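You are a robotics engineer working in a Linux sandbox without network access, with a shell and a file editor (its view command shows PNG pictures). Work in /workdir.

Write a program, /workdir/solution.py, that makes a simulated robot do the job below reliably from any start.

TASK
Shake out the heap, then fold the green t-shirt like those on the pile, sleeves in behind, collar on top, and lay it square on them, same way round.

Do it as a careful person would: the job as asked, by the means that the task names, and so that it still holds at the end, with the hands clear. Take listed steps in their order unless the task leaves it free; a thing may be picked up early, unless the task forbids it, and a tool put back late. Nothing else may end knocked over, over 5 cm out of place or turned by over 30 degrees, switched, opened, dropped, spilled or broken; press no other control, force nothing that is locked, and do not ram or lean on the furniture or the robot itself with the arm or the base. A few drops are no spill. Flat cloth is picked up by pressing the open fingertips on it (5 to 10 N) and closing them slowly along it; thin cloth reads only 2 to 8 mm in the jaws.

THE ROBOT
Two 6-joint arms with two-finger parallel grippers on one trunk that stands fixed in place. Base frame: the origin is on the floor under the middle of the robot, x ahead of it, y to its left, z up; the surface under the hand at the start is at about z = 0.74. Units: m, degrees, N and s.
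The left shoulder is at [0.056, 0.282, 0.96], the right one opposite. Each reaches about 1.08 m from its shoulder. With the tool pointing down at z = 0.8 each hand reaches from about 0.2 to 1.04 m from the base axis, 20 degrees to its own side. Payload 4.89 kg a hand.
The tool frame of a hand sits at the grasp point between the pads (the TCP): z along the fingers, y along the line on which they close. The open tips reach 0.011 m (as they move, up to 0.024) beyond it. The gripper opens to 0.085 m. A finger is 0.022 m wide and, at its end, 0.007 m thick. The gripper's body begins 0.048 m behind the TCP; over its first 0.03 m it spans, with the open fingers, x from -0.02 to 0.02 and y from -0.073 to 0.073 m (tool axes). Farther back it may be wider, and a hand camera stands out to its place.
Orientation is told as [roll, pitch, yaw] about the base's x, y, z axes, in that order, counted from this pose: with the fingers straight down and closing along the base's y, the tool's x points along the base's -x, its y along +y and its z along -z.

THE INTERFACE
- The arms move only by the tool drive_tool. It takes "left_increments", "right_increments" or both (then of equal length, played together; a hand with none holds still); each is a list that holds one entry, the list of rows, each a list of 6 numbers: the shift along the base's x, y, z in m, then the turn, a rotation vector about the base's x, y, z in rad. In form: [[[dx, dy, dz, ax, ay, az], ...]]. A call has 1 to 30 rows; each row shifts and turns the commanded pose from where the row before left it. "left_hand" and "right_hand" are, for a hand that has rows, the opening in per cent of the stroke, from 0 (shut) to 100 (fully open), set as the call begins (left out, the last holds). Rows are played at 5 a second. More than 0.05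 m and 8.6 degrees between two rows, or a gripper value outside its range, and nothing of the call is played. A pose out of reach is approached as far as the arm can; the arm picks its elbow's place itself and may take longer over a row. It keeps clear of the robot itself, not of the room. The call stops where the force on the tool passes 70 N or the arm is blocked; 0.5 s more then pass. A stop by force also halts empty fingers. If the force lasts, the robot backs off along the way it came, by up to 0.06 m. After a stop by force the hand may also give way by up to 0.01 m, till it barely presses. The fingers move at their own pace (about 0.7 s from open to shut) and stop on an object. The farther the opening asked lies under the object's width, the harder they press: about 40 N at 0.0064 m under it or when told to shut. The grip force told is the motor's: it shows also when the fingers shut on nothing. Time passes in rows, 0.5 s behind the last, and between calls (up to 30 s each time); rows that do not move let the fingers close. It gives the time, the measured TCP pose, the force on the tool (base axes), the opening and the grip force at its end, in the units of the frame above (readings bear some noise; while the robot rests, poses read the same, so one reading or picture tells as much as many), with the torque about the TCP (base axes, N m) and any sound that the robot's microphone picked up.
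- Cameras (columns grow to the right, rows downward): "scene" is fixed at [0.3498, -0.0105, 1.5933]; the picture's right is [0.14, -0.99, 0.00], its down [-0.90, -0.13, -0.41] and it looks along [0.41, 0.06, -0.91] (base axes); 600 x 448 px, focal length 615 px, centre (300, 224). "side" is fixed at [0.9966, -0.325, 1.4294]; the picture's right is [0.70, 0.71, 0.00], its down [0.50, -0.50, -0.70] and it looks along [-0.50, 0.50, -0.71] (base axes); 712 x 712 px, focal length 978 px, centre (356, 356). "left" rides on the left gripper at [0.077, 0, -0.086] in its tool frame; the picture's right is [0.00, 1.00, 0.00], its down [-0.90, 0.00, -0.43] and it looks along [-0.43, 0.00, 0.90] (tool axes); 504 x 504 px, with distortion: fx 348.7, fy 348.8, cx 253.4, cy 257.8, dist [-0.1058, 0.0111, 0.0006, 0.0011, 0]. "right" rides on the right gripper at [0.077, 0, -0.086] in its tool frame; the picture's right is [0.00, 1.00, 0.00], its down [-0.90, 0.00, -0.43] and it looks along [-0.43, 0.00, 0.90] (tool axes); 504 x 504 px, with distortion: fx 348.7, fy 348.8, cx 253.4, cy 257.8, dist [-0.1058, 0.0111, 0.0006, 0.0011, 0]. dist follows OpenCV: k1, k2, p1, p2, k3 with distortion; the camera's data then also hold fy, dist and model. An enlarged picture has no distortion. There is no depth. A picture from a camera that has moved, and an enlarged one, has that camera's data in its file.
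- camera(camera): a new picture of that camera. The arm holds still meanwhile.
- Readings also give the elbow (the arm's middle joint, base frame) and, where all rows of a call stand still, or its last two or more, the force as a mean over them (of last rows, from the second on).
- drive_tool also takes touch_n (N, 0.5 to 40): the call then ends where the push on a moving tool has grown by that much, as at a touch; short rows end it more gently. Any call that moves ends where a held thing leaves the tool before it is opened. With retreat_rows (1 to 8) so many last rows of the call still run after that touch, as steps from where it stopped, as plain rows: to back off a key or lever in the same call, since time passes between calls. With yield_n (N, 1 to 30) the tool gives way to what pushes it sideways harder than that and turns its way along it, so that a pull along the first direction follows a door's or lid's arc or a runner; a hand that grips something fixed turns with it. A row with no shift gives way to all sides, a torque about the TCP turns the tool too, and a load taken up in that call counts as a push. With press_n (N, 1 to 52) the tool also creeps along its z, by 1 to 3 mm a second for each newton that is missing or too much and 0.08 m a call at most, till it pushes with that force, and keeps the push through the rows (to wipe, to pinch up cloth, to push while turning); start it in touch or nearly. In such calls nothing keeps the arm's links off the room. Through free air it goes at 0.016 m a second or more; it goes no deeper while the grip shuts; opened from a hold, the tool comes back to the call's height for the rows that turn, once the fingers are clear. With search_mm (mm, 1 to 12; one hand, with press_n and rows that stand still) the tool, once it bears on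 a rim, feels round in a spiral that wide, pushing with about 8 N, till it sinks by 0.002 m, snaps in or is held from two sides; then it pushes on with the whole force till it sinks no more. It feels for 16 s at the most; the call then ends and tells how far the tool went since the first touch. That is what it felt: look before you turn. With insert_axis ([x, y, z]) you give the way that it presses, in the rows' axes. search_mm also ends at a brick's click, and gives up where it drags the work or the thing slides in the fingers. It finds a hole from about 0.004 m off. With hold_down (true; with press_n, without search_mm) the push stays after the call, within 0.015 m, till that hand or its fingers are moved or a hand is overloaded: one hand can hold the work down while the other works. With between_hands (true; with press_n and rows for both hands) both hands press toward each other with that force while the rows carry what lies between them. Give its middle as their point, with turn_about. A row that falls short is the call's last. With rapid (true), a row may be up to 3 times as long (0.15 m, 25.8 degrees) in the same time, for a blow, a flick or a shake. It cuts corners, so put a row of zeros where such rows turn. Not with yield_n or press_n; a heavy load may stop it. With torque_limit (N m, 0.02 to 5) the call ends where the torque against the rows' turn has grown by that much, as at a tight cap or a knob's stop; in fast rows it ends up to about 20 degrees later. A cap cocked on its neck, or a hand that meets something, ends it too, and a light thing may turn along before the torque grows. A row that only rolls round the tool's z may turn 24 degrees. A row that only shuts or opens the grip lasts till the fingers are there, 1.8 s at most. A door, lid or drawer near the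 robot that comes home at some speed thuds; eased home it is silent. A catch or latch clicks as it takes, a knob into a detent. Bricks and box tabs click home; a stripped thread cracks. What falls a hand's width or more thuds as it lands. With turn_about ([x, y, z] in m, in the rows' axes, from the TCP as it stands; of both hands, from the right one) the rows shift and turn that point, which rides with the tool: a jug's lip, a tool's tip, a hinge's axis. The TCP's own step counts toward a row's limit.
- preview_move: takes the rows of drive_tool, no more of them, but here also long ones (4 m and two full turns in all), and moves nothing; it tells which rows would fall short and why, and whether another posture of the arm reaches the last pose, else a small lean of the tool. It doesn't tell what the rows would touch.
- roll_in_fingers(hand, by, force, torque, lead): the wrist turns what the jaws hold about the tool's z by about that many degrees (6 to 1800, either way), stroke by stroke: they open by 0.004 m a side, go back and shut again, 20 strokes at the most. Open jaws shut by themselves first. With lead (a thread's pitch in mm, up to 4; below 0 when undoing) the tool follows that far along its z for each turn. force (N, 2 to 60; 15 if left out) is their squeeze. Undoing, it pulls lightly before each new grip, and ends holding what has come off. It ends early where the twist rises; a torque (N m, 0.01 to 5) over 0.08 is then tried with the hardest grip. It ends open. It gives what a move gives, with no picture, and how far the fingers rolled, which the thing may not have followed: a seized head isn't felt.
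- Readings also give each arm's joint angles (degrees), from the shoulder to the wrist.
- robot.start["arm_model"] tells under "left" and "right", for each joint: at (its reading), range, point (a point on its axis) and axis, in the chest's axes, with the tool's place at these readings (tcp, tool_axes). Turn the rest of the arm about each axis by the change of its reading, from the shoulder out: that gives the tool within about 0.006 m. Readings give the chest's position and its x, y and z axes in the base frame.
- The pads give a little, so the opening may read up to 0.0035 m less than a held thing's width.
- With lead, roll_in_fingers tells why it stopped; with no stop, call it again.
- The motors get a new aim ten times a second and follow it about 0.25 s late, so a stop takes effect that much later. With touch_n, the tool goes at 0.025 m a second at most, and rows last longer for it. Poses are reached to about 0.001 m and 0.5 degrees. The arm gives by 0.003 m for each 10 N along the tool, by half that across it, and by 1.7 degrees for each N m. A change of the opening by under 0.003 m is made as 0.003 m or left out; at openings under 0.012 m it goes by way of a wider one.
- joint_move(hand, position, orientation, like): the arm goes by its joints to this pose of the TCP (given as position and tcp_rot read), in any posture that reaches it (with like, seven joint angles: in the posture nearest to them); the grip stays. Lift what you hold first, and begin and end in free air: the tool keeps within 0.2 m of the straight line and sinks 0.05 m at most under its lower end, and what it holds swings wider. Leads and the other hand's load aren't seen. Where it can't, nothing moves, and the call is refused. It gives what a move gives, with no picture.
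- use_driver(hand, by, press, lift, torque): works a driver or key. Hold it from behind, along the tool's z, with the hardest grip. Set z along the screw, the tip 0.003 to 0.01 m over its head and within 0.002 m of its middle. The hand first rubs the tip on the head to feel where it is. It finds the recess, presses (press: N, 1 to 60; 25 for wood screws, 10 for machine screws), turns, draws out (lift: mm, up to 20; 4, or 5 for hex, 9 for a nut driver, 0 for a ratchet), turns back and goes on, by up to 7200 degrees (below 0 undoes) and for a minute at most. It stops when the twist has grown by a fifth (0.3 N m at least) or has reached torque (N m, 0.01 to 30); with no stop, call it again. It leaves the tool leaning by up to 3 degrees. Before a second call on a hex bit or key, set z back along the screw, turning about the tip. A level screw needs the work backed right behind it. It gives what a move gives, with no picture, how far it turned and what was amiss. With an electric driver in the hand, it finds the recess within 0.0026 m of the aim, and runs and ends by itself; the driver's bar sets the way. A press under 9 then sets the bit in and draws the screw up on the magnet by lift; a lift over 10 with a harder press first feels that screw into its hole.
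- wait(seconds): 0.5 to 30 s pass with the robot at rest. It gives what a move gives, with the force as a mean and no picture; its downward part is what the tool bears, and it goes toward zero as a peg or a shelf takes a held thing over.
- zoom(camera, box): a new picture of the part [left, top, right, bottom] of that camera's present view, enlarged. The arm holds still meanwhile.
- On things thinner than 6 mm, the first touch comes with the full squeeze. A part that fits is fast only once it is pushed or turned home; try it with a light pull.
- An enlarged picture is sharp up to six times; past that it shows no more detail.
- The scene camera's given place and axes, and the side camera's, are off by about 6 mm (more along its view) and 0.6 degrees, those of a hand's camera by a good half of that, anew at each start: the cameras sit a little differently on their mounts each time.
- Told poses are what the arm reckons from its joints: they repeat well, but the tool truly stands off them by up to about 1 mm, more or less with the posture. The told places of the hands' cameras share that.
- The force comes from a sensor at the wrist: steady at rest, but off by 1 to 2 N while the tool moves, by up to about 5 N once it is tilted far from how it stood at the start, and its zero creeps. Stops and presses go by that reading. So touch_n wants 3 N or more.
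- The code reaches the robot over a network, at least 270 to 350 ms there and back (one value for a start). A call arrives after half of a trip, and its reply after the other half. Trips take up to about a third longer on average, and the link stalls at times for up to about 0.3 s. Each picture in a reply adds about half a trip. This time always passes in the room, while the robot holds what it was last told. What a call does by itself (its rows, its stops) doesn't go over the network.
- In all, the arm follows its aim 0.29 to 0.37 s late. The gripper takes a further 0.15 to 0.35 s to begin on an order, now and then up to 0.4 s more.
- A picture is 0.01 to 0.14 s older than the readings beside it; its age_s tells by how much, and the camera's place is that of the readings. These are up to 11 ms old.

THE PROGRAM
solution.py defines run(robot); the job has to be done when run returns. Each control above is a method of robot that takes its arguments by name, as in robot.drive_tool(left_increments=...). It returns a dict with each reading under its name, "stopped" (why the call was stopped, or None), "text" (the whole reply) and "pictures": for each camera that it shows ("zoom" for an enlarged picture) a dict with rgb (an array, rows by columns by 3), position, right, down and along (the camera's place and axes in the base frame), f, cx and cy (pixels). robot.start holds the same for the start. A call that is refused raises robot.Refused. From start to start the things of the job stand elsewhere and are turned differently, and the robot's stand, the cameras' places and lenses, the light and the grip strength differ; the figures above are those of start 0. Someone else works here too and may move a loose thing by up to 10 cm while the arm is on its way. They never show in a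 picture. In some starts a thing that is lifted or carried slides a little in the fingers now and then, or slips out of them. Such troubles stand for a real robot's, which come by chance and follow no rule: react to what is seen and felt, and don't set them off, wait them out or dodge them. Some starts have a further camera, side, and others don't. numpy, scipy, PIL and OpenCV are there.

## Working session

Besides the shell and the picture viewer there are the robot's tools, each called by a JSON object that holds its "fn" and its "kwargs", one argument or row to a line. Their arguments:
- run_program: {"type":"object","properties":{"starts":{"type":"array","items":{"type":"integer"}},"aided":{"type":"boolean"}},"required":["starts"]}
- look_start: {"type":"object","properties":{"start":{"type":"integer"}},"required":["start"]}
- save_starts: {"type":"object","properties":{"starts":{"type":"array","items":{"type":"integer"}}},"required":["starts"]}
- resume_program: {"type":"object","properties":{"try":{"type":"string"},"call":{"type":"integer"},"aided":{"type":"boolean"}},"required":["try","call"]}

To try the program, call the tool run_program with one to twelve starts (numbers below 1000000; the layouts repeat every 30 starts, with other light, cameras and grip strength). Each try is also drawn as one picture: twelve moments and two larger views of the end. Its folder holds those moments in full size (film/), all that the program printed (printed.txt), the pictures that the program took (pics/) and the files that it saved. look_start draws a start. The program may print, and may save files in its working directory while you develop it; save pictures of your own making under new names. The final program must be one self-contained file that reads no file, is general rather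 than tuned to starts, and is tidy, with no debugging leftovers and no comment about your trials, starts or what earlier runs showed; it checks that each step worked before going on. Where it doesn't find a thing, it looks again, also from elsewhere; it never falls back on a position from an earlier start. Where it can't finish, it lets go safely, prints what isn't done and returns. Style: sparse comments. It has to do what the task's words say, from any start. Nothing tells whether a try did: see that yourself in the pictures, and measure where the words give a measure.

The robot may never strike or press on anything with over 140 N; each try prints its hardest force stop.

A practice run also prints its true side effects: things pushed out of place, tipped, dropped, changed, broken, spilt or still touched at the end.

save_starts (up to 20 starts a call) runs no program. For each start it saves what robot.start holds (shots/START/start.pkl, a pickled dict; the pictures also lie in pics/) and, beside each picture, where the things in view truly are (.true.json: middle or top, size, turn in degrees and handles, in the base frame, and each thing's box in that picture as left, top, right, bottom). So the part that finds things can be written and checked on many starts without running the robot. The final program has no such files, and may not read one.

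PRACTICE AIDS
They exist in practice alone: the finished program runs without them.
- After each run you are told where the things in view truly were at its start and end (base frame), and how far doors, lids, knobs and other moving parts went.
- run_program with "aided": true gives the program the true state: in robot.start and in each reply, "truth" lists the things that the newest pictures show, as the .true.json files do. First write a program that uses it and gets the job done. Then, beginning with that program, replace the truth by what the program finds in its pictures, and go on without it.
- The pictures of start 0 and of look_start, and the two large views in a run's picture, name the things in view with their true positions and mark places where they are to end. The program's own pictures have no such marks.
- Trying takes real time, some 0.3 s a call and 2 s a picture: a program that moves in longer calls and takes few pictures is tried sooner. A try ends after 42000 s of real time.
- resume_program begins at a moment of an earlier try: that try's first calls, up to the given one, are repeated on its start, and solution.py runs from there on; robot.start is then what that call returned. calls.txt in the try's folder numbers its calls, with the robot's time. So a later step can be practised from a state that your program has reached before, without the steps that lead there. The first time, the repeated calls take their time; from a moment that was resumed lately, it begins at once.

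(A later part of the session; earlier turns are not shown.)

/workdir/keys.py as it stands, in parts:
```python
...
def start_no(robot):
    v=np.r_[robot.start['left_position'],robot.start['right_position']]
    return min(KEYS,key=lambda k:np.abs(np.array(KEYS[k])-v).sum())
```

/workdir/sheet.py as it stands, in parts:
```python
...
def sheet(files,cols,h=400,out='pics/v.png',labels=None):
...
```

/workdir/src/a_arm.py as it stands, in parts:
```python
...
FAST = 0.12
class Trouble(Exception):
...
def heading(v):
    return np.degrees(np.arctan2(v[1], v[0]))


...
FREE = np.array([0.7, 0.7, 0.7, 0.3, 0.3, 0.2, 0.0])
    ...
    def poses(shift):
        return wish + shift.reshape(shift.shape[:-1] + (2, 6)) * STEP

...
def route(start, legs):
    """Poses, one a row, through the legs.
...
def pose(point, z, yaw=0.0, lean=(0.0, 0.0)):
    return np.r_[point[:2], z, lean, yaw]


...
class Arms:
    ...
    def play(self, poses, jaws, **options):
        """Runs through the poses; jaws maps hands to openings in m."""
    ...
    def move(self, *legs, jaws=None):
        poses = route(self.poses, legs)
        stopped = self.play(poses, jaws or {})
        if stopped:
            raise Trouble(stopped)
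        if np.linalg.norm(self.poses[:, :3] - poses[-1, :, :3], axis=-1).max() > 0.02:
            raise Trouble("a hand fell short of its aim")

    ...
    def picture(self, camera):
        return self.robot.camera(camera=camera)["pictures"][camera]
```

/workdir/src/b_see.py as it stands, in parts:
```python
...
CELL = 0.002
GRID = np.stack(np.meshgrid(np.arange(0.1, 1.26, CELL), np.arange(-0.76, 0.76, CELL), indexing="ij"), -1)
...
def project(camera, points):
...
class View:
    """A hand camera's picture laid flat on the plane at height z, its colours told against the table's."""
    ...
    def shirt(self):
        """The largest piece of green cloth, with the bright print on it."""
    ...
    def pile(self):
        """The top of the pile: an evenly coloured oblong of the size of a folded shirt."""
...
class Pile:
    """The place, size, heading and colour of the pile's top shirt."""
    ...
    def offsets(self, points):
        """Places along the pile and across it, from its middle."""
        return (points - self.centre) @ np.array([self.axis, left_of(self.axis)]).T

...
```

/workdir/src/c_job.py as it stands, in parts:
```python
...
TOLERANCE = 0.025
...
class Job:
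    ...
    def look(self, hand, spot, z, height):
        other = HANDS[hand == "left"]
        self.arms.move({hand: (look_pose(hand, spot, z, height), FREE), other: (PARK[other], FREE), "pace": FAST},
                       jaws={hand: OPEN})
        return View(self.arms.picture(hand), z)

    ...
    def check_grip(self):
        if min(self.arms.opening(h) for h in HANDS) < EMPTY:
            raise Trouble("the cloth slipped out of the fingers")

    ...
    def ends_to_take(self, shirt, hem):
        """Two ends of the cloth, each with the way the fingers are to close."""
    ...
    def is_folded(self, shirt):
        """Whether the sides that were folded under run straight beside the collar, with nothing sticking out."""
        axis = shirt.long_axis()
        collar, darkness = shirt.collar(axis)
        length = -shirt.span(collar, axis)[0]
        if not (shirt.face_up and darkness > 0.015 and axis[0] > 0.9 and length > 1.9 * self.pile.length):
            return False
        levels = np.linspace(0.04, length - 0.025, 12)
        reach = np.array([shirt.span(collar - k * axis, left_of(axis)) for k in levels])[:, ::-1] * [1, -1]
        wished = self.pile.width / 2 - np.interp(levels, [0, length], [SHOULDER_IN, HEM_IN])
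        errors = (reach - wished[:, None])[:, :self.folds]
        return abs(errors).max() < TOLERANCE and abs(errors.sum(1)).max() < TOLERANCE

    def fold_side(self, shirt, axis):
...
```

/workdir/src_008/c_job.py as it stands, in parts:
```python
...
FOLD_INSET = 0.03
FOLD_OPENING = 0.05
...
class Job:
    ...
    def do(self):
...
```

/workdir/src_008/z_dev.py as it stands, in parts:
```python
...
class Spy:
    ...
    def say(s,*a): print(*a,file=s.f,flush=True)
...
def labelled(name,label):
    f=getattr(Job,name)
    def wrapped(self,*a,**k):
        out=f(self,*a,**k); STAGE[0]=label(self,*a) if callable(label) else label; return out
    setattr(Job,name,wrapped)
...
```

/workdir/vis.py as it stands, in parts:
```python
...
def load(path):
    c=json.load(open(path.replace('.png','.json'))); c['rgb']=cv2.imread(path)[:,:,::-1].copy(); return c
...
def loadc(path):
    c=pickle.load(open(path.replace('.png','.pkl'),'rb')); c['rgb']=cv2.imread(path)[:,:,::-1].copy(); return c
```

```bash
cd /workdir && cat src/z_dev.py src/v_var.py build.sh dry4.py t7.py
```

```text
import inspect, pickle, time
exec(KEYS_SRC)
class Spy:
    def __init__(s,r): s.r=r; s.start=r.start; s.Refused=r.Refused; s.f=open('log.txt','w'); s.n=0; s.pn=0; s.t0=time.time(); s.truth=r.start.get('truth'); s.label=None
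    def say(s,*a): print(*a,file=s.f,flush=True)
    def tag(s):
        f=inspect.currentframe().f_back.f_back; out=[]
        while f and f.f_code.co_name not in ('run','main_run'):
            if f.f_code.co_name not in ('play','move','nudge','picture','<listcomp>','<dictcomp>','do','find','look','wrapped'): out.append(f.f_code.co_name)
            f=f.f_back
        return '.'.join(out[::-1])
    def ts(s):
        x=[x for x in s.truth or [] if 'green' in x['name']]
        return '' if not x else '\n      own %s neck %s top %s'%(x[0].get('own_corners'),x[0].get('neck'),x[0].get('top_z'))
    def drive_tool(s,**k):
        L=s.r.drive_tool(**k); s.n+=1; s.truth=L.get('truth'); extra=[l for l in L['text'].split('\n') if l and 'allow a turn' not in l and not l.startswith(('t:','left_','right_','chest','truth')) and not (L['stopped'] and L['stopped'][:30] in l)][:3]; extra=[x[:300] for x in extra]
        n=len((k.get('left_increments') or k.get('right_increments'))[0])
        s.say('%d %s n=%d t=%.1f r=%.0f'%(s.n,s.tag(),n,L['t'],time.time()-s.t0),*['| %s F%s op%.1f'%(measured_pose(L,h).round(3)[:3].tolist()+measured_pose(L,h)[3:].round().astype(int).tolist(),L[h+'_ft_force'],1000*L[h+'_opening']) for h in HANDS],('STOP '+L['stopped'][:110]) if L['stopped'] else '',*extra)
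        return L
    def camera(s,camera):
        r=s.r.camera(camera=camera); s.n+=1; s.pn+=1; s.truth=r.get('truth'); p=r['pictures'][camera]; t=s.label or s.tag().split('.')[-1]
        name='c%02d_%s_%s'%(s.pn,t,camera); d={k:v for k,v in p.items() if k!='rgb'}; d['truth']=s.truth
        pickle.dump(d,open(name+'.pkl','wb')); cv2.imwrite(name+'.png',p['rgb'][:,:,::-1])
        s.say('%d cam'%s.n,name,s.ts()); return r
def labelled(name,label):
    f=getattr(Job,name)
    def wrapped(self,*a,**k):
        out=f(self,*a,**k); STAGE[0]=label(self,*a) if callable(label) else label; return out
    setattr(Job,name,wrapped)
STAGE=['heap']
labelled('shake_out',lambda j,*a:'lay%d'%j.shakes); labelled('spread','flat'); labelled('tuck',lambda j,*a:'half' if a[-1]>0 else 'strip'); labelled('stack','end')
_fs=Job.find_shirt
def wrapped(self,*a,**k):
    SPY.label=STAGE[0]
    try: return _fs(self,*a,**k)
    finally: SPY.label=None
Job.find_shirt=wrapped
main_run=run
def run(robot):
    global SPY
    SPY=Spy(robot); SPY.no=start_no(robot); STAGE[0]='heap'
    globals().update(DEFAULTS); globals().update(VAR.get(SPY.no,{})); SPY.say(SPY.no,VAR.get(SPY.no))
    try:
        job=main_run(SPY); p=job.pile; SPY.say('pile',p.centre,heading(p.axis),p.z,p.width,p.length,'edge',job.edge); pickle.dump(vars(p),open('pile.pkl','wb'))
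        SPY.label='top'; job.look('right',p.centre,p.z+0.03,0.38)
        if getattr(robot,'fake',False) is not True:
            try: job.arms.picture('side')
            except robot.Refused: pass
            job.arms.move({"right": (pose(p.centre + [-0.2, 0], 0.93, 0, (25, 0)) if job.edge > 0.35 else pose(p.centre + [0.27, 0], 0.93, -160, (-25, 0)), FREE), "pace": FAST})
            SPY.label='low'; job.arms.picture('right')
    except Exception:
        import traceback; SPY.say(traceback.format_exc())
        if getattr(robot,'fake',False) is True: raise

def _v(saving,inset,opening,short=0.003,h=0.15,t=25): return dict(STRIP_SAVING=saving,FOLD_INSET=inset,FOLD_OPENING=opening,FOLD_SHORT=short,TUCK_HEIGHT=h,TUCK_TILT=t)
VAR={0:_v(.006,.030,.050),1:_v(.006,.040,.050),8:_v(.002,.030,.060,h=.14),10:_v(.002,.040,.045,t=0),17:_v(.009,.025,.050,h=.14),
     5:_v(.006,.030,.050),11:_v(.006,.040,.060,t=0),12:_v(.002,.040,.050,.012),13:_v(.009,.030,.045,h=.14),18:_v(.006,.025,.060,.012),24:_v(.002,.035,.050,t=0),14:_v(.006,.048,.050)}
DEFAULTS=_v(.006,.03,.05)
#!/bin/bash
# build.sh parts... : dev build with logging
{ for p in "$@"; do cat src/$p.py; done; echo; python3 -c "print('KEYS_SRC='+repr(open('keys.py').read()))"; cat src/z_dev.py; } > solution.py
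"""kinematic dry run with sprite pictures"""
import sys,pickle,os,glob,numpy as np,cv2,time
from scipy.spatial.transform import Rotation as Rot
from scipy import ndimage as ndi
import lay,vis
NS={}; exec(open('/workdir/solution.py').read(),NS)
HANDS=NS['HANDS']; R0=NS['TOOL_DOWN']; dirv=lay.dirv; lo=NS['left_of']; GRID=NS['GRID']
def sprite(s,tag,z,anchor,head,what='shirt'):
    c=vis.loadc(glob.glob(f'/workdir/runs/007_start{s}/c*_{tag}.png')[0]); v=NS['View'](c,z); g=getattr(v,what)()
    rgb=np.exp(v.light[...,None]-np.stack([v.chroma[...,0]+0.05,0*v.light,v.chroma[...,1]+0.1],-1))-4
    if anchor is None: anchor=g.centre
    return dict(rgb=rgb,mask=g.mask,a=np.array(anchor),u=dirv(head))
SP=dict(heap=sprite(9,'close_left',0.746,lay.layout(9)['heap'],0),up=sprite(9,'lay1_left',0.746,(0.68,0.31),90),down=sprite(0,'lay1_left',0.746,(0.68,0.31),90),
        flat=sprite(12,'lay2_left',0.746,(0.48,0.04),0),pile=sprite(12,'close_right',0.78,lay.layout(12)['pc'],lay.layout(12)['yaw'],'pile'))
class Fake:
    fake=True
    class Refused(Exception): pass
    def __init__(s,no):
        s.start=pickle.load(open(f'/workdir/shots/{no}/start.pkl','rb')); s.L=L=lay.layout(no)
        s.st={h:[np.array(s.start[h+'_position']),Rot.from_euler('xyz',s.start[h+'_tcp_rot'],degrees=True).as_matrix()@R0] for h in HANDS}; s.op={h:0.085 for h in HANDS}; s.t=0; s.n=0; s.warn=[]
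        s.state='heap'; s.at=L['heap']; s.u=dirv(180 if L['type']==1 else 0); s.cut=[9,-9,-9]; s.z=0.746; s.pull=0; s.seq=[]
        c=s.start['pictures']['left']; px=np.stack(np.meshgrid(np.arange(504.),np.arange(504.)),-1).reshape(-1,1,2)
        s.rays=cv2.undistortPoints(px,np.array([[c['f'],0,c['cx']],[0,c['fy'],c['cy']],[0,0,1]]),np.array(c['dist'])).reshape(504,504,2)
    def reply(s,stopped=None):
        r={'t':s.t,'stopped':stopped,'text':'','pictures':{}}
        for h,(p,R) in s.st.items():
            r[h+'_position']=p.tolist(); r[h+'_tcp_rot']=Rot.from_matrix(R@R0.T).as_euler('xyz',degrees=True).tolist(); r[h+'_ft_force']=[0,s.pull*(1 if h=='right' else -1),0]; r[h+'_opening']=s.op[h]
        return r
    def q(s): r=s.reply(); return np.stack([NS['measured_pose'](r,h) for h in HANDS])
    def drive_tool(s,**k):
        s.n+=1; hs=[h for h in HANDS if h+'_increments' in k]; n=len(k[hs[0]+'_increments'][0]); assert 1<=n<=30
        m=3 if k.get('rapid') else 1; assert not(k.get('rapid') and ('press_n' in k or 'touch_n' in k)); s.pull=0
        if k.get('left_hand',0)>0 and s.op['left']<0.01: s.released(s.q())
        for h in hs:
            if h+'_hand' in k: assert 0<=k[h+'_hand']<=100; s.op[h]=max(0.006,k[h+'_hand']*0.00085)
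        stop=None; Q=[]
        for i in range(n):
            for h in hs:
                r=np.array(k[h+'_increments'][0][i]); assert np.linalg.norm(r[:3])<=0.05*m and np.degrees(np.linalg.norm(r[3:]))<=8.6*m,(s.n,r)
                s.st[h]=[s.st[h][0]+r[:3],Rot.from_rotvec(r[3:]).as_matrix()@s.st[h][1]]
            Q.append(s.q()); s.t+=0.2
            if 'touch_n' in k:
                s.t+=0.2
                if np.linalg.norm(Q[-1][0,:3]-Q[-1][1,:3])>0.49: stop='stopped in row: the force on the tool changed by as much as was asked'; s.pull=3; break
        Q=np.array(Q); ax,st,roll,bend,b=NS['arm_shape'](Q); W={}
        g=NS['gaps'](b).min(); low=(b[...,1:,2]-NS['BALLS'][1:]).min()
        if st.max()>0.8: W['ext']=st.max(0).round(3).tolist()
        if abs(roll).max()>165: W['roll']=abs(roll).max(0).round().tolist()
        if bend.min()<0.35: W['bend']=round(bend.min(),2)
        if g<0.04: W['gap']=round(g,3)
        if low<0.745: W['low']=round(low,3)
        if Q[...,2].min()<0.74: W['tip']=round(Q[...,2].min(),3)
        if W: s.warn.append((s.n,W))
        s.t+=1.0
        return s.reply(stop)
    def released(s,q):
        m=q[:,:2].mean(0); e=q[0,:2]-q[1,:2]; w=np.linalg.norm(e); e/=w; f=-lo(e)
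        if s.state=='heap': s.state='down' if s.L['type']==1 else 'up'; s.at,s.u=m,-f
        elif s.state=='down': s.state='up'; s.at,s.u=m,f
        elif s.state=='up': s.state='flat'; s.at,s.u=m,f
        elif s.state=='flat': s.state='half'; s.cut[0]=(m-s.at)@lo(s.u)+0.004
        elif s.state=='half': s.state='strip'; s.cut[1]=(m-s.at)@lo(s.u)-0.002
        elif s.state=='strip': s.state='done'; s.at,s.u=m-0.213*f,f; s.cut[2]=0.205; s.z=0.81
        s.seq.append(s.state)
    def camera(s,camera):
        s.n+=1; s.t+=0.4; r=s.reply(); c=dict(s.start['pictures']['left']); p,R=s.st[camera]
        c.update(position=p+R@[0.077,0,-0.086],right=R@[0,1,0],down=R@[-0.903,0,-0.43],along=R@[-0.43,0,0.903])
        d=c['along']+s.rays[...,:1]*c['right']+s.rays[...,1:]*c['down']
        hit=lambda z:c['position'][:2]+d[...,:2]*((z-c['position'][2])/np.minimum(d[...,2:],-1e-3))
        P=hit(0.74); im=np.where(((P[...,0]>s.L['edge'])&(P[...,0]<s.L['edge']+0.8)&(abs(P[...,1])<0.62))[...,None],[133.,140,126],[150.,122,92])
        P=hit(0.748)-s.L['pc']; u=dirv(s.L['yaw']); im[(abs(P@u)<0.12)&(abs(P@lo(u))<0.107)]=[190,150,100]
        def paste(sp,z,at,u,cut=(9,-9,-9)):
            P=hit(z)-at; l,v=P@u,P@lo(u); G=sp['a']+l[...,None]*sp['u']+v[...,None]*lo(sp['u']); k=NS['sample'](sp['mask'],G)&(v<cut[0])&(v>cut[1])&(l>cut[2]); im[k]=NS['sample'](sp['rgb'],G)[k]
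        paste(SP['pile'],0.78,s.L['pc'],u); paste(SP.get(s.state,SP['flat']),s.z,s.at,s.u,s.cut)
        c['rgb']=np.clip(im,0,255).astype(np.uint8); r['pictures']={camera:c}; return r
if __name__=='__main__':
    for no in [int(a) for a in sys.argv[1:]] or range(30):
        os.chdir('/workdir'); f=Fake(no); os.makedirs(f'/tmp/dry/{no}',exist_ok=True); os.chdir(f'/tmp/dry/{no}'); t=time.process_time()
        try: NS['run'](f); err=''
        except NS['Trouble'] as e: err='TROUBLE %s at %d'%(e,f.n)
        print(no,'t %.0f calls %d cpu %.1f'%(f.t,f.n,time.process_time()-t),'.'.join(f.seq),err,f.warn,flush=True)
"""checks on recorded pictures"""
import glob,numpy as np,cv2,sys,pickle,types
from vis import loadc
exec(open('src/a_arm.py').read()+open('src/b_see.py').read()+open('src/c_job.py').read())
for d in sorted(sum([glob.glob(f'runs/{r}_start*') for r in sys.argv[1:]],[])):
    P=lambda tag:sorted(glob.glob(f'{d}/c*_{tag}.png'))
    j=Job.__new__(Job); z=pickle.load(open(d+'/pile.pkl','rb'))['z']
    v=View(loadc(P('stack_right')[-1]),z); j.pile=Pile(v.pile()); j.edge=View(loadc(P('survey_right')[0]),0.78).near_edge()
    g=View(loadc(P('flat_left')[-1]),0.746).shirt(); out=[j.is_spread(g,g.hem()),round(j.pile.distance(g.points).min(),3)]
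    for j.folds,tag in ((1,'half_left'),(2,'strip_left')):
        g=View(loadc(P(tag)[-1]),0.749).shirt(); out+=[j.is_folded(g),round(g.collar(g.long_axis())[1],3)]
    g=View(loadc(P('top_right')[-1]),z+0.028).shirt(); pile=j.pile
    low, high = np.percentile(pile.offsets(g.points), [0.5, 99.5], axis=0); col,dk=g.collar(pile.axis)
    bare = g.view.seen & (np.linalg.norm(g.view.chroma - pile.colour, axis=-1) < 0.17)
    print(d[5:],*out,'| size',(1e3*(high-low-pile.size)).round(),'edges',(1e3*([high,-low]-pile.size/2)).round().ravel(),'fill %.2f'%(g.area/np.prod(high-low)),'collar',(1e3*pile.offsets(col)).round(),'%.3f'%dk,'bare %.4f'%(bare.sum()*4e-6),g.face_up,j.flaw(g))
```

```bash
cd /workdir && python3 - <<'E'
import re
s=open('src/c_job.py').read()
s=s.replace("""        return abs(errors).max() < TOLERANCE and abs(errors.sum(1)).max() < TOLERANCE
""","""        if self.folds == 1:
            return -0.045 < errors.min() and errors.max() < TOLERANCE
        return abs(errors).max() < 0.03 and abs(errors.sum(1)).max() < TOLERANCE
""")
open('src/c_job.py','w').write(s)
E
OMP_NUM_THREADS=1 python3 t7.py 008; cat meas.py; cat keys.py | head -20; cat lay.py; nproc
```

```text
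008_start0 True 0.052 True 0.032 True 0.037 | size [-5.  5.] edges [-15.  -1.  10.   6.] fill 0.94 collar [ 87. -19.] 0.035 bare 0.0011 True None
008_start1 True 0.059 True 0.032 True 0.034 | size [ -5. -11.] edges [-15.  -1.  10. -10.] fill 0.94 collar [ 92. -10.] 0.039 bare 0.0026 True None
008_start10 True 0.087 True 0.035 True 0.029 | size [-7. 19.] edges [-15.  15.   8.   4.] fill 0.93 collar [77. -3.] 0.038 bare 0.0009 True None
008_start11 True 0.048 True 0.037 True 0.035 | size [-3. 13.] edges [-11.  -8.   8.  21.] fill 0.93 collar [ 79. -24.] 0.038 bare 0.0007 True None
008_start12 True 0.086 True 0.039 True 0.035 | size [ 8. 13.] edges [ 6. -4.  2. 17.] fill 0.95 collar [ 81. -22.] 0.039 bare 0.0003 True None
008_start13 True 0.092 True 0.032 True 0.032 | size [-3. -1.] edges [-10.  -7.   7.   6.] fill 0.94 collar [88. -9.] 0.039 bare 0.0007 True None
008_start14 True 0.071 True 0.039 True 0.033 | size [-3.  5.] edges [-12.  -6.   9.  11.] fill 0.91 collar [ 83. -35.] 0.020 bare 0.0013 True None
008_start17 True 0.052 True 0.038 True 0.035 | size [-8. 10.] edges [-14.  19.   6.  -9.] fill 0.90 collar [87.  8.] 0.040 bare 0.0022 True None
008_start18 True 0.046 True 0.037 True 0.034 | size [ 9. -2.] edges [ 1.  0.  8. -2.] fill 0.95 collar [79. -7.] 0.025 bare 0.0006 True None
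008_start24 True 0.089 True 0.03 True 0.033 | size [-11.   4.] edges [-15.   2.   4.   2.] fill 0.94 collar [87. -4.] 0.038 bare 0.0017 True None
008_start5 True 0.089 True 0.029 True 0.032 | size [-12.  -5.] edges [-24.  -0.  12.  -4.] fill 0.96 collar [ 83. -12.] 0.034 bare 0.0023 True None
008_start8 True 0.074 True 0.033 True 0.03 | size [-11.  13.] edges [-22.   6.  12.   7.] fill 0.95 collar [85. -3.] 0.040 bare 0.0021 True None
"""meas.py RUN : end states in the true pile's frame"""
import sys,glob,cv2,pickle,numpy as np
from vis import *
from sheet import sheet
import lay
from scipy import ndimage as ndi
def frame(c,pc,yaw,z,half=0.17,res=0.001):
    u=lay.dirv(yaw); v=np.array([-u[1],u[0]]); a=np.arange(half,-half,-res); A,B=np.meshgrid(a,a,indexing='ij')
    P=pc+A[...,None]*u+B[...,None]*v
    uv=np.nan_to_num(project(c,np.concatenate([P,np.full(A.shape+(1,),z)],-1)),nan=-10).astype(np.float32)
    return cv2.remap(c['rgb'],uv[...,0],uv[...,1],cv2.INTER_LINEAR),A,B,u,v
def green(im):
    l=np.log(cv2.GaussianBlur(im.astype(np.float32),(0,0),1)+4); ch=l[...,1:2]-l[...,::2]
    g=(abs(ch-[0.05,0.08]).max(-1)<0.13)&(im[...,1]>60); ch=ch-np.median(ch[g],0)
    m=ndi.binary_opening((ch[...,0]>0.27)&(ch[...,1]>-0.07),iterations=2); lab,n=ndi.label(m); k=1+np.argmax(np.bincount(lab.ravel())[1:])
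    return lab==k
def one(f,z=0.808):
    c=loadc(f); no=int(f.split('_start')[1].split('/')[0]); T={t['name']:t for t in c.get('truth') or []}
    if 'folded blue t-shirt' in T: b=T['folded blue t-shirt']; pc,yaw=np.array(b['centre'][:2]),b['yaw']+90
    else: L=lay.layout(no%30); pc,yaw=L['pc'],L['yaw']
    im,A,B,u,v=frame(c,pc,yaw,z); m=green(im); a,b=A[m],B[m]
    w=lambda lo,hi:(B[m&(A>lo)&(A<hi)].max(),B[m&(A>lo)&(A<hi)].min())
    s='%3d far %+.0f near %+.0f left %+.0f right %+.0f | L %.0f W %.0f | widths %s'%(no,1e3*(a.max()-.1145),1e3*(-a.min()-.1145),1e3*(b.max()-.0945),1e3*(-b.min()-.0945),1e3*np.ptp(a),1e3*np.ptp(b),
        ' '.join('%.0f'%(1e3*np.subtract(*w(k-.005,k+.005))) for k in (.06,.02,-.03,-.09)))
    im=im[:,:,::-1].copy(); px=lambda a,b:(int((0.17-b)*1000),int((0.17-a)*1000))
    cv2.rectangle(im,px(.1145,.0945),px(-.1145,-.0945),(0,0,255),1)
    if 'green t-shirt' in T:
        g=T['green t-shirt']; loc=lambda p:((np.array(p[:2])-pc)@u,(np.array(p[:2])-pc)@v)
        for p in g['corners']: cv2.circle(im,px(*loc(p)),3,(255,0,255),-1)
        for p in g['own_corners']: cv2.circle(im,px(*loc(p)),3,(255,255,0),-1)
        cv2.circle(im,px(*loc(g['neck'])),3,(0,255,255),-1)
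        s+=' | top %.3f open %.2f neck %s corners %s'%(g['top_z'],g['lies_open'],(1e3*np.array(loc(g['neck']))).round().astype(int),[tuple(int(round(1e3*x)) for x in loc(p)) for p in g['corners']])
    print(s); return im,str(no)
if __name__=='__main__':
    fs=sorted(glob.glob(f'runs/{sys.argv[1]}/c*_{sys.argv[2] if len(sys.argv)>2 else "top_right"}.png'),key=lambda f:(int(f.split('_start')[1].split('/')[0]),f))
    out=[one(f) for f in fs]; sheet([o[0] for o in out],4,340,labels=[f.split("/")[1] for f in fs])
KEYS={0: (0.6692, 0.27, 1.0439, 0.693, -0.2273, 0.9358), 1: (0.6854, 0.3949, 0.9653, 0.6565, -0.1828, 0.9584), 2: (0.5496, 0.1107, 0.9918, 0.6344, -0.4135, 0.9359), 3: (0.6294, 0.4137, 0.9557, 0.5445, -0.1337, 0.9684), 4: (0.5497, 0.2497, 0.982, 0.5997, -0.2771, 0.9567), 5: (0.5483, 0.1168, 0.9694, 0.6679, -0.4193, 1.0091), 6: (0.59, 0.1704, 0.9981, 0.5813, -0.2516, 1.0349), 7: (0.5694, 0.2992, 0.9638, 0.6756, -0.2421, 0.9986), 8: (0.575, 0.2085, 0.9686, 0.5181, -0.3154, 0.9719), 9: (0.5779, 0.1837, 1.0227, 0.5711, -0.2482, 1.009), 10: (0.6173, 0.2802, 0.9733, 0.6349, -0.2912, 1.0369), 11: (0.6836, 0.3089, 0.9535, 0.663, -0.2362, 0.9846), 12: (0.6369, 0.2309, 1.0047, 0.6302, -0.1955, 1.0328), 13: (0.6355, 0.277, 1.0269, 0.5872, -0.3167, 1.0099), 14: (0.6802, 0.2741, 1.0074, 0.6863, -0.3063, 1.011), 15: (0.575, 0.2667, 1.032, 0.6533, -0.3188, 1.0294), 16: (0.6163, 0.386, 0.9948, 0.696, -0.1492, 0.9486), 17: (0.5346, 0.1693, 1.0399, 0.6851, -0.305, 0.941), 18: (0.6194, 0.3782, 0.9535, 0.7049, -0.3109, 0.9821), 19: (0.5659, 0.1983, 0.9996, 0.6566, -0.4235, 0.9934), 20: (0.6399, 0.3233, 1.0254, 0.5852, -0.2039, 1.0165), 21: (0.6825, 0.309, 1.0375, 0.5481, -0.2338, 1.012), 22: (0.7146, 0.356, 1.0273, 0.5382, -0.1584, 0.9771), 23: (0.7045, 0.1965, 0.9758, 0.6732, -0.2618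, 0.9354), 24: (0.5461, 0.1278, 0.9985, 0.7049, -0.3661, 0.9939), 25: (0.6161, 0.2741, 1.0056, 0.6279, -0.2669, 1.0186), 26: (0.5379, 0.1585, 1.0113, 0.6117, -0.3404, 1.0125), 27: (0.6219, 0.2813, 1.0222, 0.534, -0.1738, 0.9967), 28: (0.6075, 0.163, 0.9949, 0.5931, -0.3272, 0.9991), 29: (0.7183, 0.2733, 0.9784, 0.5582, -0.2543, 0.9578)}

def start_no(robot):
    v=np.r_[robot.start['left_position'],robot.start['right_position']]
    return min(KEYS,key=lambda k:np.abs(np.array(KEYS[k])-v).sum())
import pickle,json,glob,numpy as np
def truth(s):
    T={}
    for f in glob.glob(f'shots/{s}/pics/*.true.json'):
        j=json.load(open(f)); j=j if isinstance(j,list) else j.get('things',j)
        for x in j: T[x['name']]=x
    return T
def dirv(a): return np.array([np.cos(np.radians(a)),np.sin(np.radians(a))])
def layout(s):
    T=truth(s); bl=T['folded blue t-shirt']; g=[v for k,v in T.items() if 'green' in k][0]
    c=np.array(g['centre'][:2])
    return dict(heap=c,edge=round((c[0]-0.25)/0.05)*0.05,pc=np.array(bl['centre'][:2]),yaw=bl['yaw']+90,type=1 if g['neck'][0]>c[0] else 2,T=T)
if __name__=='__main__':
    L=[]
    for s in range(30):
        l=layout(s); u=dirv(l['yaw']); v=np.array([-u[1],u[0]]); B=np.array([0.06,0.42])
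        d=lambda a,b:np.linalg.norm(l['pc']+a*u+b*v-B)
        L.append((d(-0.105,0.08),s,l['type'],l['edge'],l['heap'][1],l['pc'].round(3),(l['yaw']+180)%360-180,d(0,0.08),d(0.105,0.08)))
    for x in sorted(L,key=lambda x:x[0]): print('near %.3f start %2d type %d edge %.2f heapy %.2f pile %s yaw %5.1f mid %.3f far %.3f'%x)
2
```

```bash
cd /workdir && python3 - <<'E'
s=open('src/z_dev.py').read()
i=s.index("def labelled")
s=s[:i]+'''def labelled(name,label):
    f=getattr(Job,name)
    def wrapped(self,*a,**k):
        out=f(self,*a,**k); STAGE[0]=label(self,*a) if callable(label) else label; return out
    setattr(Job,name,wrapped)
STAGE=['heap']
labelled('shake_out','lay'); labelled('spread','flat'); labelled('fold_side',lambda j,*a:'half' if j.folds==1 else 'strip'); labelled('stack','end'); labelled('put_down','mishap'); labelled('take_off_pile','off')
_fs=Job.find_shirt
def wrapped(self,*a,**k):
    SPY.label=STAGE[0]
    try: return _fs(self,*a,**k)
    finally: SPY.label=None
Job.find_shirt=wrapped
_carry=Job.carry
def wrapped(self,*legs):
    name=inspect.currentframe().f_back.f_code.co_name; COUNT[name]=COUNT.get(name,0)+1
    f=FAULTS.get((name,COUNT[name]))
    if f:
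        hands,part=f; SPY.say('FAULT',name,f); poses=route(self.arms.poses,legs); k=max(1,int(part*len(poses)))
        self.arms.play(poses[:k+1],{}); self.arms.play(poses[k:k+1].repeat(5,0),{h:0.04 for h in hands}); self.arms.play(poses[k:k+1].repeat(5,0),{h:0 for h in hands})
        if k+1<len(poses): self.arms.play(poses[k:],{})
        return self.check_grip()
    return _carry(self,*legs)
Job.carry=wrapped
_flaw=Job.flaw
def wrapped(self,packet):
    COUNT['flaw']=COUNT.get('flaw',0)+1; out=_flaw(self,packet); pile=self.pile
    low,high=np.percentile(pile.offsets(packet.points),[0.5,99.5],axis=0)
    SPY.say('FLAW',out,'size',(1e3*(high-low-pile.size)).round(),'edges',(1e3*([high,-low]-pile.size/2)).round().ravel())
    return 'forced' if ('flaw',COUNT['flaw']) in FAULTS else out
Job.flaw=wrapped
_print=print
def print(*a,**k):
    if 'file' not in k: SPY.say('PRINT',*a)
    if 'file' in k or not SPY.fake: _print(*a,**k)
def run(robot):
    global SPY,COUNT
    SPY=Spy(robot); SPY.no=start_no(robot); STAGE[0]='heap'; COUNT={}; SPY.fake=getattr(robot,'fake',False) is True
    globals().update(DEFAULTS); globals().update(VAR.get(SPY.no,{})); SPY.say(SPY.no,VAR.get(SPY.no))
    try:
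        job=Job(SPY); undone=job.do(); print('undone:',undone); robot.undone=undone
        p=job.pile; SPY.say('pile',p.centre,heading(p.axis),p.z,p.width,p.length,'edge',job.edge); pickle.dump(vars(p),open('pile.pkl','wb'))
        SPY.label='top'; job.look('right',p.centre,p.z+0.03,0.38)
        if not SPY.fake:
            job.arms.move({"right": (pose(p.centre + [-0.2, 0], 0.93, 0, (25, 0)) if job.edge > 0.35 else pose(p.centre + [0.27, 0], 0.93, -160, (-25, 0)), FREE), "pace": FAST})
            SPY.label='low'; job.arms.picture('right')
    except Exception:
        import traceback; SPY.say(traceback.format_exc())
        if SPY.fake: raise
'''
s=s.replace("'do','find','look','wrapped'","'do','step','find','look','wrapped'").replace("; robot.undone=undone","")
open('src/z_dev.py','w').write(s)
open('src/v_var.py','w').write('''
DEFAULTS=dict(FAULTS={},SHOULDER_IN=SHOULDER_IN,HEM_IN=HEM_IN,FOLD_INSET=FOLD_INSET,FOLD_OPENING=FOLD_OPENING,FOLD_SHIFT=FOLD_SHIFT,DRAG=DRAG)
VAR={}
''')
s=open('dry4.py').read()
s=s.replace("s.at,s.u=m-0.213*f,f; s.cut[2]=0.205","s.at,s.u=m-0.235*f,f; s.cut[2]=0.21")
s=s.replace("err,f.warn,flush=True)","err,f.warn,[l.strip() for l in open('log.txt') if l.startswith(('PRINT','FLAW'))][:6],flush=True)")
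open('dry4.py','w').write(s)
E
./build.sh a_arm b_see c_job v_var && export OMP_NUM_THREADS=1 && (timeout 550 python3 dry4.py 0 5 12 24 > /tmp/d1.txt 2>&1 & timeout 550 python3 dry4.py 1 8 10 17 > /tmp/d2.txt 2>&1; wait); cat /tmp/d1.txt /tmp/d2.txt
```

```text
0 t 133 calls 80 cpu 5.9 down.up.flat.half.strip.done  [] ['FLAW None size [-4. -2.] edges [-1. -4. -3.  2.]', 'PRINT undone: None']
5 t 115 calls 71 cpu 5.5 up.flat.half.strip.done  [] ['FLAW None size [-4. -3.] edges [-1. -5. -3.  2.]', 'PRINT undone: None']
12 t 111 calls 67 cpu 4.9 up.flat.half.strip.done  [] ['FLAW None size [-5. -4.] edges [-2. -5. -3.  1.]', 'PRINT undone: None']
24 t 115 calls 71 cpu 5.4 up.flat.half.strip.done  [] ['FLAW None size [-4. -3.] edges [-1. -4. -3.  2.]', 'PRINT undone: None']
1 t 137 calls 84 cpu 6.3 down.up.flat.half.strip.done  [] ['FLAW None size [-4. -2.] edges [-2. -4. -3.  2.]', 'PRINT undone: None']
8 t 136 calls 84 cpu 6.1 down.up.flat.half.strip.done  [] ['FLAW None size [-5. -2.] edges [-2. -4. -3.  2.]', 'PRINT undone: None']
10 t 132 calls 80 cpu 5.5 down.up.flat.half.strip.done  [] ['FLAW None size [-4. -3.] edges [-1. -4. -3.  1.]', 'PRINT undone: None']
17 t 134 calls 82 cpu 6.0 down.up.flat.half.strip.done  [] ['FLAW None size [-4. -3.] edges [-1. -4. -3.  2.]', 'PRINT undone: None']
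```

```bash
cd /workdir && export OMP_NUM_THREADS=1 && (timeout 570 python3 dry4.py 2 3 4 6 7 9 11 13 14 15 16 > /tmp/d1.txt 2>&1 & timeout 570 python3 dry4.py 18 19 20 21 22 23 25 26 27 28 29 > /tmp/d2.txt 2>&1; wait); cat /tmp/d1.txt /tmp/d2.txt; cat t8.py; cat tv.py; cat vis.py
```

```text
2 t 134 calls 82 cpu 5.8 down.up.flat.half.strip.done  [] ['FLAW None size [-4. -2.] edges [-1. -4. -3.  2.]', 'PRINT undone: None']
3 t 137 calls 84 cpu 6.0 down.up.flat.half.strip.done  [] ['FLAW None size [-6. -3.] edges [-2. -4. -4.  2.]', 'PRINT undone: None']
4 t 111 calls 67 cpu 4.6 up.flat.half.strip.done  [] ['FLAW None size [-5. -2.] edges [-1. -4. -3.  2.]', 'PRINT undone: None']
6 t 115 calls 71 cpu 5.4 up.flat.half.strip.done  [] ['FLAW None size [-5. -2.] edges [-1. -4. -3.  2.]', 'PRINT undone: None']
7 t 110 calls 67 cpu 5.1 up.flat.half.strip.done  [] ['FLAW None size [-4. -2.] edges [-1. -4. -3.  2.]', 'PRINT undone: None']
9 t 111 calls 67 cpu 5.1 up.flat.half.strip.done  [] ['FLAW None size [-4. -3.] edges [-1. -5. -3.  1.]', 'PRINT undone: None']
11 t 115 calls 71 cpu 5.5 up.flat.half.strip.done  [] ['FLAW None size [-5. -3.] edges [-1. -4. -3.  2.]', 'PRINT undone: None']
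13 t 114 calls 71 cpu 5.5 up.flat.half.strip.done  [] ['FLAW None size [-4. -2.] edges [-1. -4. -3.  2.]', 'PRINT undone: None']
14 t 111 calls 67 cpu 5.1 up.flat.half.strip.done  [] ['FLAW None size [-4. -2.] edges [-1. -4. -3.  2.]', 'PRINT undone: None']
15 t 111 calls 67 cpu 5.2 up.flat.half.strip.done  [] ['FLAW None size [-4. -3.] edges [-1. -4. -4.  2.]', 'PRINT undone: None']
16 t 116 calls 71 cpu 5.6 up.flat.half.strip.done  [] ['FLAW None size [-5. -1.] edges [-2. -4. -3.  3.]', 'PRINT undone: None']
18 t 113 calls 69 cpu 5.0 up.flat.half.strip.done  [] ['FLAW None size [-4. -1.] edges [-1. -4. -4.  3.]', 'PRINT undone: None']
19 t 115 calls 71 cpu 5.2 up.flat.half.strip.done  [] ['FLAW None size [-5. -2.] edges [-2. -4. -3.  2.]', 'PRINT undone: None']
20 t 134 calls 82 cpu 5.8 down.up.flat.half.strip.done  [] ['FLAW None size [-4. -2.] edges [-1. -4. -3.  2.]', 'PRINT undone: None']
21 t 136 calls 84 cpu 6.2 down.up.flat.half.strip.done  [] ['FLAW None size [-5. -4.] edges [-2. -5. -3.  1.]', 'PRINT undone: None']
22 t 133 calls 80 cpu 6.0 down.up.flat.half.strip.done  [] ['FLAW None size [-4. -2.] edges [-1. -4. -3.  2.]', 'PRINT undone: None']
23 t 114 calls 71 cpu 5.5 up.flat.half.strip.done  [] ['FLAW None size [-5. -2.] edges [-2. -4. -3.  2.]', 'PRINT undone: None']
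25 t 111 calls 67 cpu 4.8 up.flat.half.strip.done  [] ['FLAW None size [-4. -2.] edges [-1. -4. -3.  2.]', 'PRINT undone: None']
26 t 115 calls 71 cpu 5.4 up.flat.half.strip.done  [] ['FLAW None size [-4. -2.] edges [-1. -4. -3.  2.]', 'PRINT undone: None']
27 t 111 calls 67 cpu 4.9 up.flat.half.strip.done  [] ['FLAW None size [-5. -3.] edges [-2. -4. -3.  1.]', 'PRINT undone: None']
28 t 115 calls 71 cpu 5.6 up.flat.half.strip.done  [] ['FLAW None size [-4. -2.] edges [-1. -4. -3.  2.]', 'PRINT undone: None']
29 t 111 calls 67 cpu 5.1 up.flat.half.strip.done  [] ['FLAW None size [-5. -3.] edges [-2. -4. -3.  1.]', 'PRINT undone: None']
import glob,numpy as np,cv2,sys,pickle,types
from vis import loadc
exec(open('src/a_arm.py').read()+open('src/b_see.py').read()+open('src/c_job.py').read())
for d in sorted(sum([glob.glob(f'runs/{r}_start*') for r in sys.argv[1:]],[])):
  for tag,n in (('half_left',1),('strip_left',2)):
    shirt=View(loadc(sorted(glob.glob(f'{d}/c*_{tag}.png'))[-1]),0.749).shirt()
    axis = shirt.long_axis(); collar, darkness = shirt.collar(axis); length = -shirt.span(collar, axis)[0]
    levels = np.linspace(0.04, length - 0.025, 12)
    reach = np.array([shirt.span(collar - k * axis, left_of(axis)) for k in levels])[:, ::-1] * [1, -1]
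    print(d[5:],tag[:4],'%.1f'%heading(axis),'%.3f'%length,(1e3*reach[:,:n].T).round().astype(int).tolist())
"""tv.py RUN TAG [cols] : rectified top views centred on the green cloth"""
import sys,glob,cv2,numpy as np
from vis import *
from sheet import sheet
def view(f,z=0.746,half=0.31,res=0.0016):
    c=loadc(f); t=top(c,z,0.1,1.4,-0.8,0.9,0.004).astype(float)
    m=((t[...,1]-t[...,0])/(t[...,1]+t[...,0]+8)>0.16)&(t[...,1]>1.03*t[...,2])
    n,lab,st,cen=cv2.connectedComponentsWithStats(m.astype(np.uint8))
    if n<2: x,y=0.7,0.2
    else:
        k=1+np.argmax(st[1:,4]); x=1.4-(st[k,1]+st[k,3]/2)*0.004; y=0.9-(st[k,0]+st[k,2]/2)*0.004
    return grid(top(c,z,x-half,x+half,y-half,y+half,res),x+half,y+half,res,0.1)
if __name__=='__main__':
    fs=[]
    for tag in sys.argv[2].split(','): fs+=glob.glob(f'runs/{sys.argv[1]}/c*_{tag}.png')
    fs.sort(key=lambda f:(int(f.split('_start')[1].split('/')[0]),f))
    half=float(sys.argv[4]) if len(sys.argv)>4 else 0.31; z=float(sys.argv[5]) if len(sys.argv)>5 else 0.746
    px=int(sys.argv[6]) if len(sys.argv)>6 else 380
    sheet([view(f,z,half,2*half/px) for f in fs],int(sys.argv[3]),px,labels=[f.split('_start')[1][:-4] for f in fs])
import numpy as np, cv2
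def project(c,P):
    d=P-np.asarray(c['position'])
    z=d@np.asarray(c['along']); z=np.where(z>1e-3,z,np.nan)
    x=d@np.asarray(c['right'])/z; y=d@np.asarray(c['down'])/z
    if 'dist' in c:
        k1,k2,p1,p2,k3=c['dist']; r2=x*x+y*y
        g=1+k1*r2+k2*r2*r2+k3*r2**3
        g=np.where(r2<1.6,g,np.nan)
        x,y=x*g+2*p1*x*y+p2*(r2+2*x*x), y*g+p1*(r2+2*y*y)+2*p2*x*y
    return np.stack([c['cx']+c['f']*x,c['cy']+c.get('fy',c['f'])*y],-1)
def top(c,z=0.74,x0=0.1,x1=1.4,y0=-0.8,y1=0.9,res=0.004):
    xs=np.arange(x1,x0,-res); ys=np.arange(y1,y0,-res)
    X,Y=np.meshgrid(xs,ys,indexing='ij')
    uv=np.nan_to_num(project(c,np.stack([X,Y,np.full_like(X,z)],-1)),nan=-10).astype(np.float32)
    return cv2.remap(c['rgb'],uv[...,0],uv[...,1],cv2.INTER_LINEAR)
import json
def load(path):
    c=json.load(open(path.replace('.png','.json'))); c['rgb']=cv2.imread(path)[:,:,::-1].copy(); return c
def grid(im,x1,y1,res,step=0.05):
    im=im[:,:,::-1].copy(); H,W=im.shape[:2]
    for x in np.arange(np.floor(x1/step)*step,x1-H*res,-step):
        r=int(round((x1-x)/res)); cv2.line(im,(0,r),(10,r),(0,255,255),1); cv2.putText(im,'%.2f'%x,(12,r+4),0,0.35,(0,255,255),1)
        for y in np.arange(np.floor(y1/step)*step,y1-W*res,-step):
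            cv2.circle(im,(int(round((y1-y)/res)),r),1,(0,255,255),-1)
    for y in np.arange(np.floor(y1/step)*step,y1-W*res,-step):
        c=int(round((y1-y)/res)); cv2.line(im,(c,0),(c,10),(0,255,255),1); cv2.putText(im,'%.2f'%y,(c-12,22),0,0.35,(0,255,255),1)
    return im
import pickle
def loadc(path):
    c=pickle.load(open(path.replace('.png','.pkl'),'rb')); c['rgb']=cv2.imread(path)[:,:,::-1].copy(); return c
```

```bash
cd /workdir && ls runs/008_start0 runs/008_start12 | head -70; cat > t9.py <<'E'
"""ends chosen on recorded pictures"""
import glob,numpy as np,cv2,sys,pickle
from vis import loadc
from sheet import sheet
exec(open('src/a_arm.py').read()+open('src/b_see.py').read()+open('src/c_job.py').read())
ims=[];labs=[]
for f in sorted(glob.glob(sys.argv[1])):
    d=f.rsplit('/',1)[0]
    j=Job.__new__(Job); j.misses=0; j.last_lay=None; j.edge=0.15; j.pile=Pile.__new__(Pile); vars(j.pile).update(pickle.load(open(d+'/pile.pkl','rb'))); j.pile.size=np.array([j.pile.length,j.pile.width])
    c=loadc(f); v=View(c,0.746); g=v.shirt()
    if g is None: continue
    hem=g.hem(); ends=j.ends_to_take(g,hem)
    col,row=project(c,np.concatenate([GRID,np.full(GRID.shape[:2]+(1,),0.746)],-1)); im=cv2.remap(c['rgb'],col.astype(np.float32),row.astype(np.float32),1)[:,:,::-1].copy()
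    cv2.drawContours(im,cv2.findContours(g.mask.astype(np.uint8),0,1)[0],-1,(255,0,255),1)
    px=lambda p:tuple(int(x) for x in np.rint((p-GRID[0,0])/CELL)[::-1])
    for p,o in ends: cv2.circle(im,px(p),3,(0,0,255),-1); cv2.line(im,px(p-0.02*o),px(p+0.02*o),(0,255,255),1)
    if hem is not None:
        for p in hem: cv2.circle(im,px(p),3,(255,255,0),-1)
    x,y=px(g.centre); im=cv2.copyMakeBorder(im,200,200,200,200,0)[y+40:y+360,x+40:x+360][::-1,::-1]
    ims.append(np.ascontiguousarray(im)); labs.append(f.split('_start')[1][:-4]+' up%d w%d'%(g.face_up,g.whole))
sheet(ims,4,320,labels=labs)
E
OMP_NUM_THREADS=1 python3 t9.py 'runs/008_start*/c*_heap_left.png'
```

```text
runs/008_start0:
c01_survey_right.pkl
c01_survey_right.png
c02_survey_right.pkl
c02_survey_right.png
c03_survey_right.pkl
c03_survey_right.png
c04_heap_left.pkl
c04_heap_left.png
c05_pinch_left.pkl
c05_pinch_left.png
c06_pinch_right.pkl
c06_pinch_right.png
c07_lay1_left.pkl
c07_lay1_left.png
c08_pinch_left.pkl
c08_pinch_left.png
c09_pinch_right.pkl
c09_pinch_right.png
c10_lay2_left.pkl
c10_lay2_left.png
c11_lay2_left.pkl
c11_lay2_left.png
c12_pinch_left.pkl
c12_pinch_left.png
c13_pinch_right.pkl
c13_pinch_right.png
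c14_flat_left.pkl
c14_flat_left.png
c15_half_left.pkl
c15_half_left.png
c16_strip_left.pkl
c16_strip_left.png
c17_stack_right.pkl
c17_stack_right.png
c18_pinch_left.pkl
c18_pinch_left.png
c19_pinch_right.pkl
c19_pinch_right.png
c20_top_right.pkl
c20_top_right.png
calls.txt
film.png
log.txt
pile.pkl
printed.txt
solution.py

runs/008_start12:
c01_survey_right.pkl
c01_survey_right.png
c02_survey_right.pkl
c02_survey_right.png
c03_survey_right.pkl
c03_survey_right.png
c04_heap_left.pkl
c04_heap_left.png
c05_pinch_left.pkl
c05_pinch_left.png
c06_pinch_right.pkl
c06_pinch_right.png
c07_lay1_left.pkl
c07_lay1_left.png
c08_pinch_left.pkl
c08_pinch_left.png
c09_pinch_right.pkl
c09_pinch_right.png
c10_flat_left.pkl
c10_flat_left.png
c11_half_left.pkl
```

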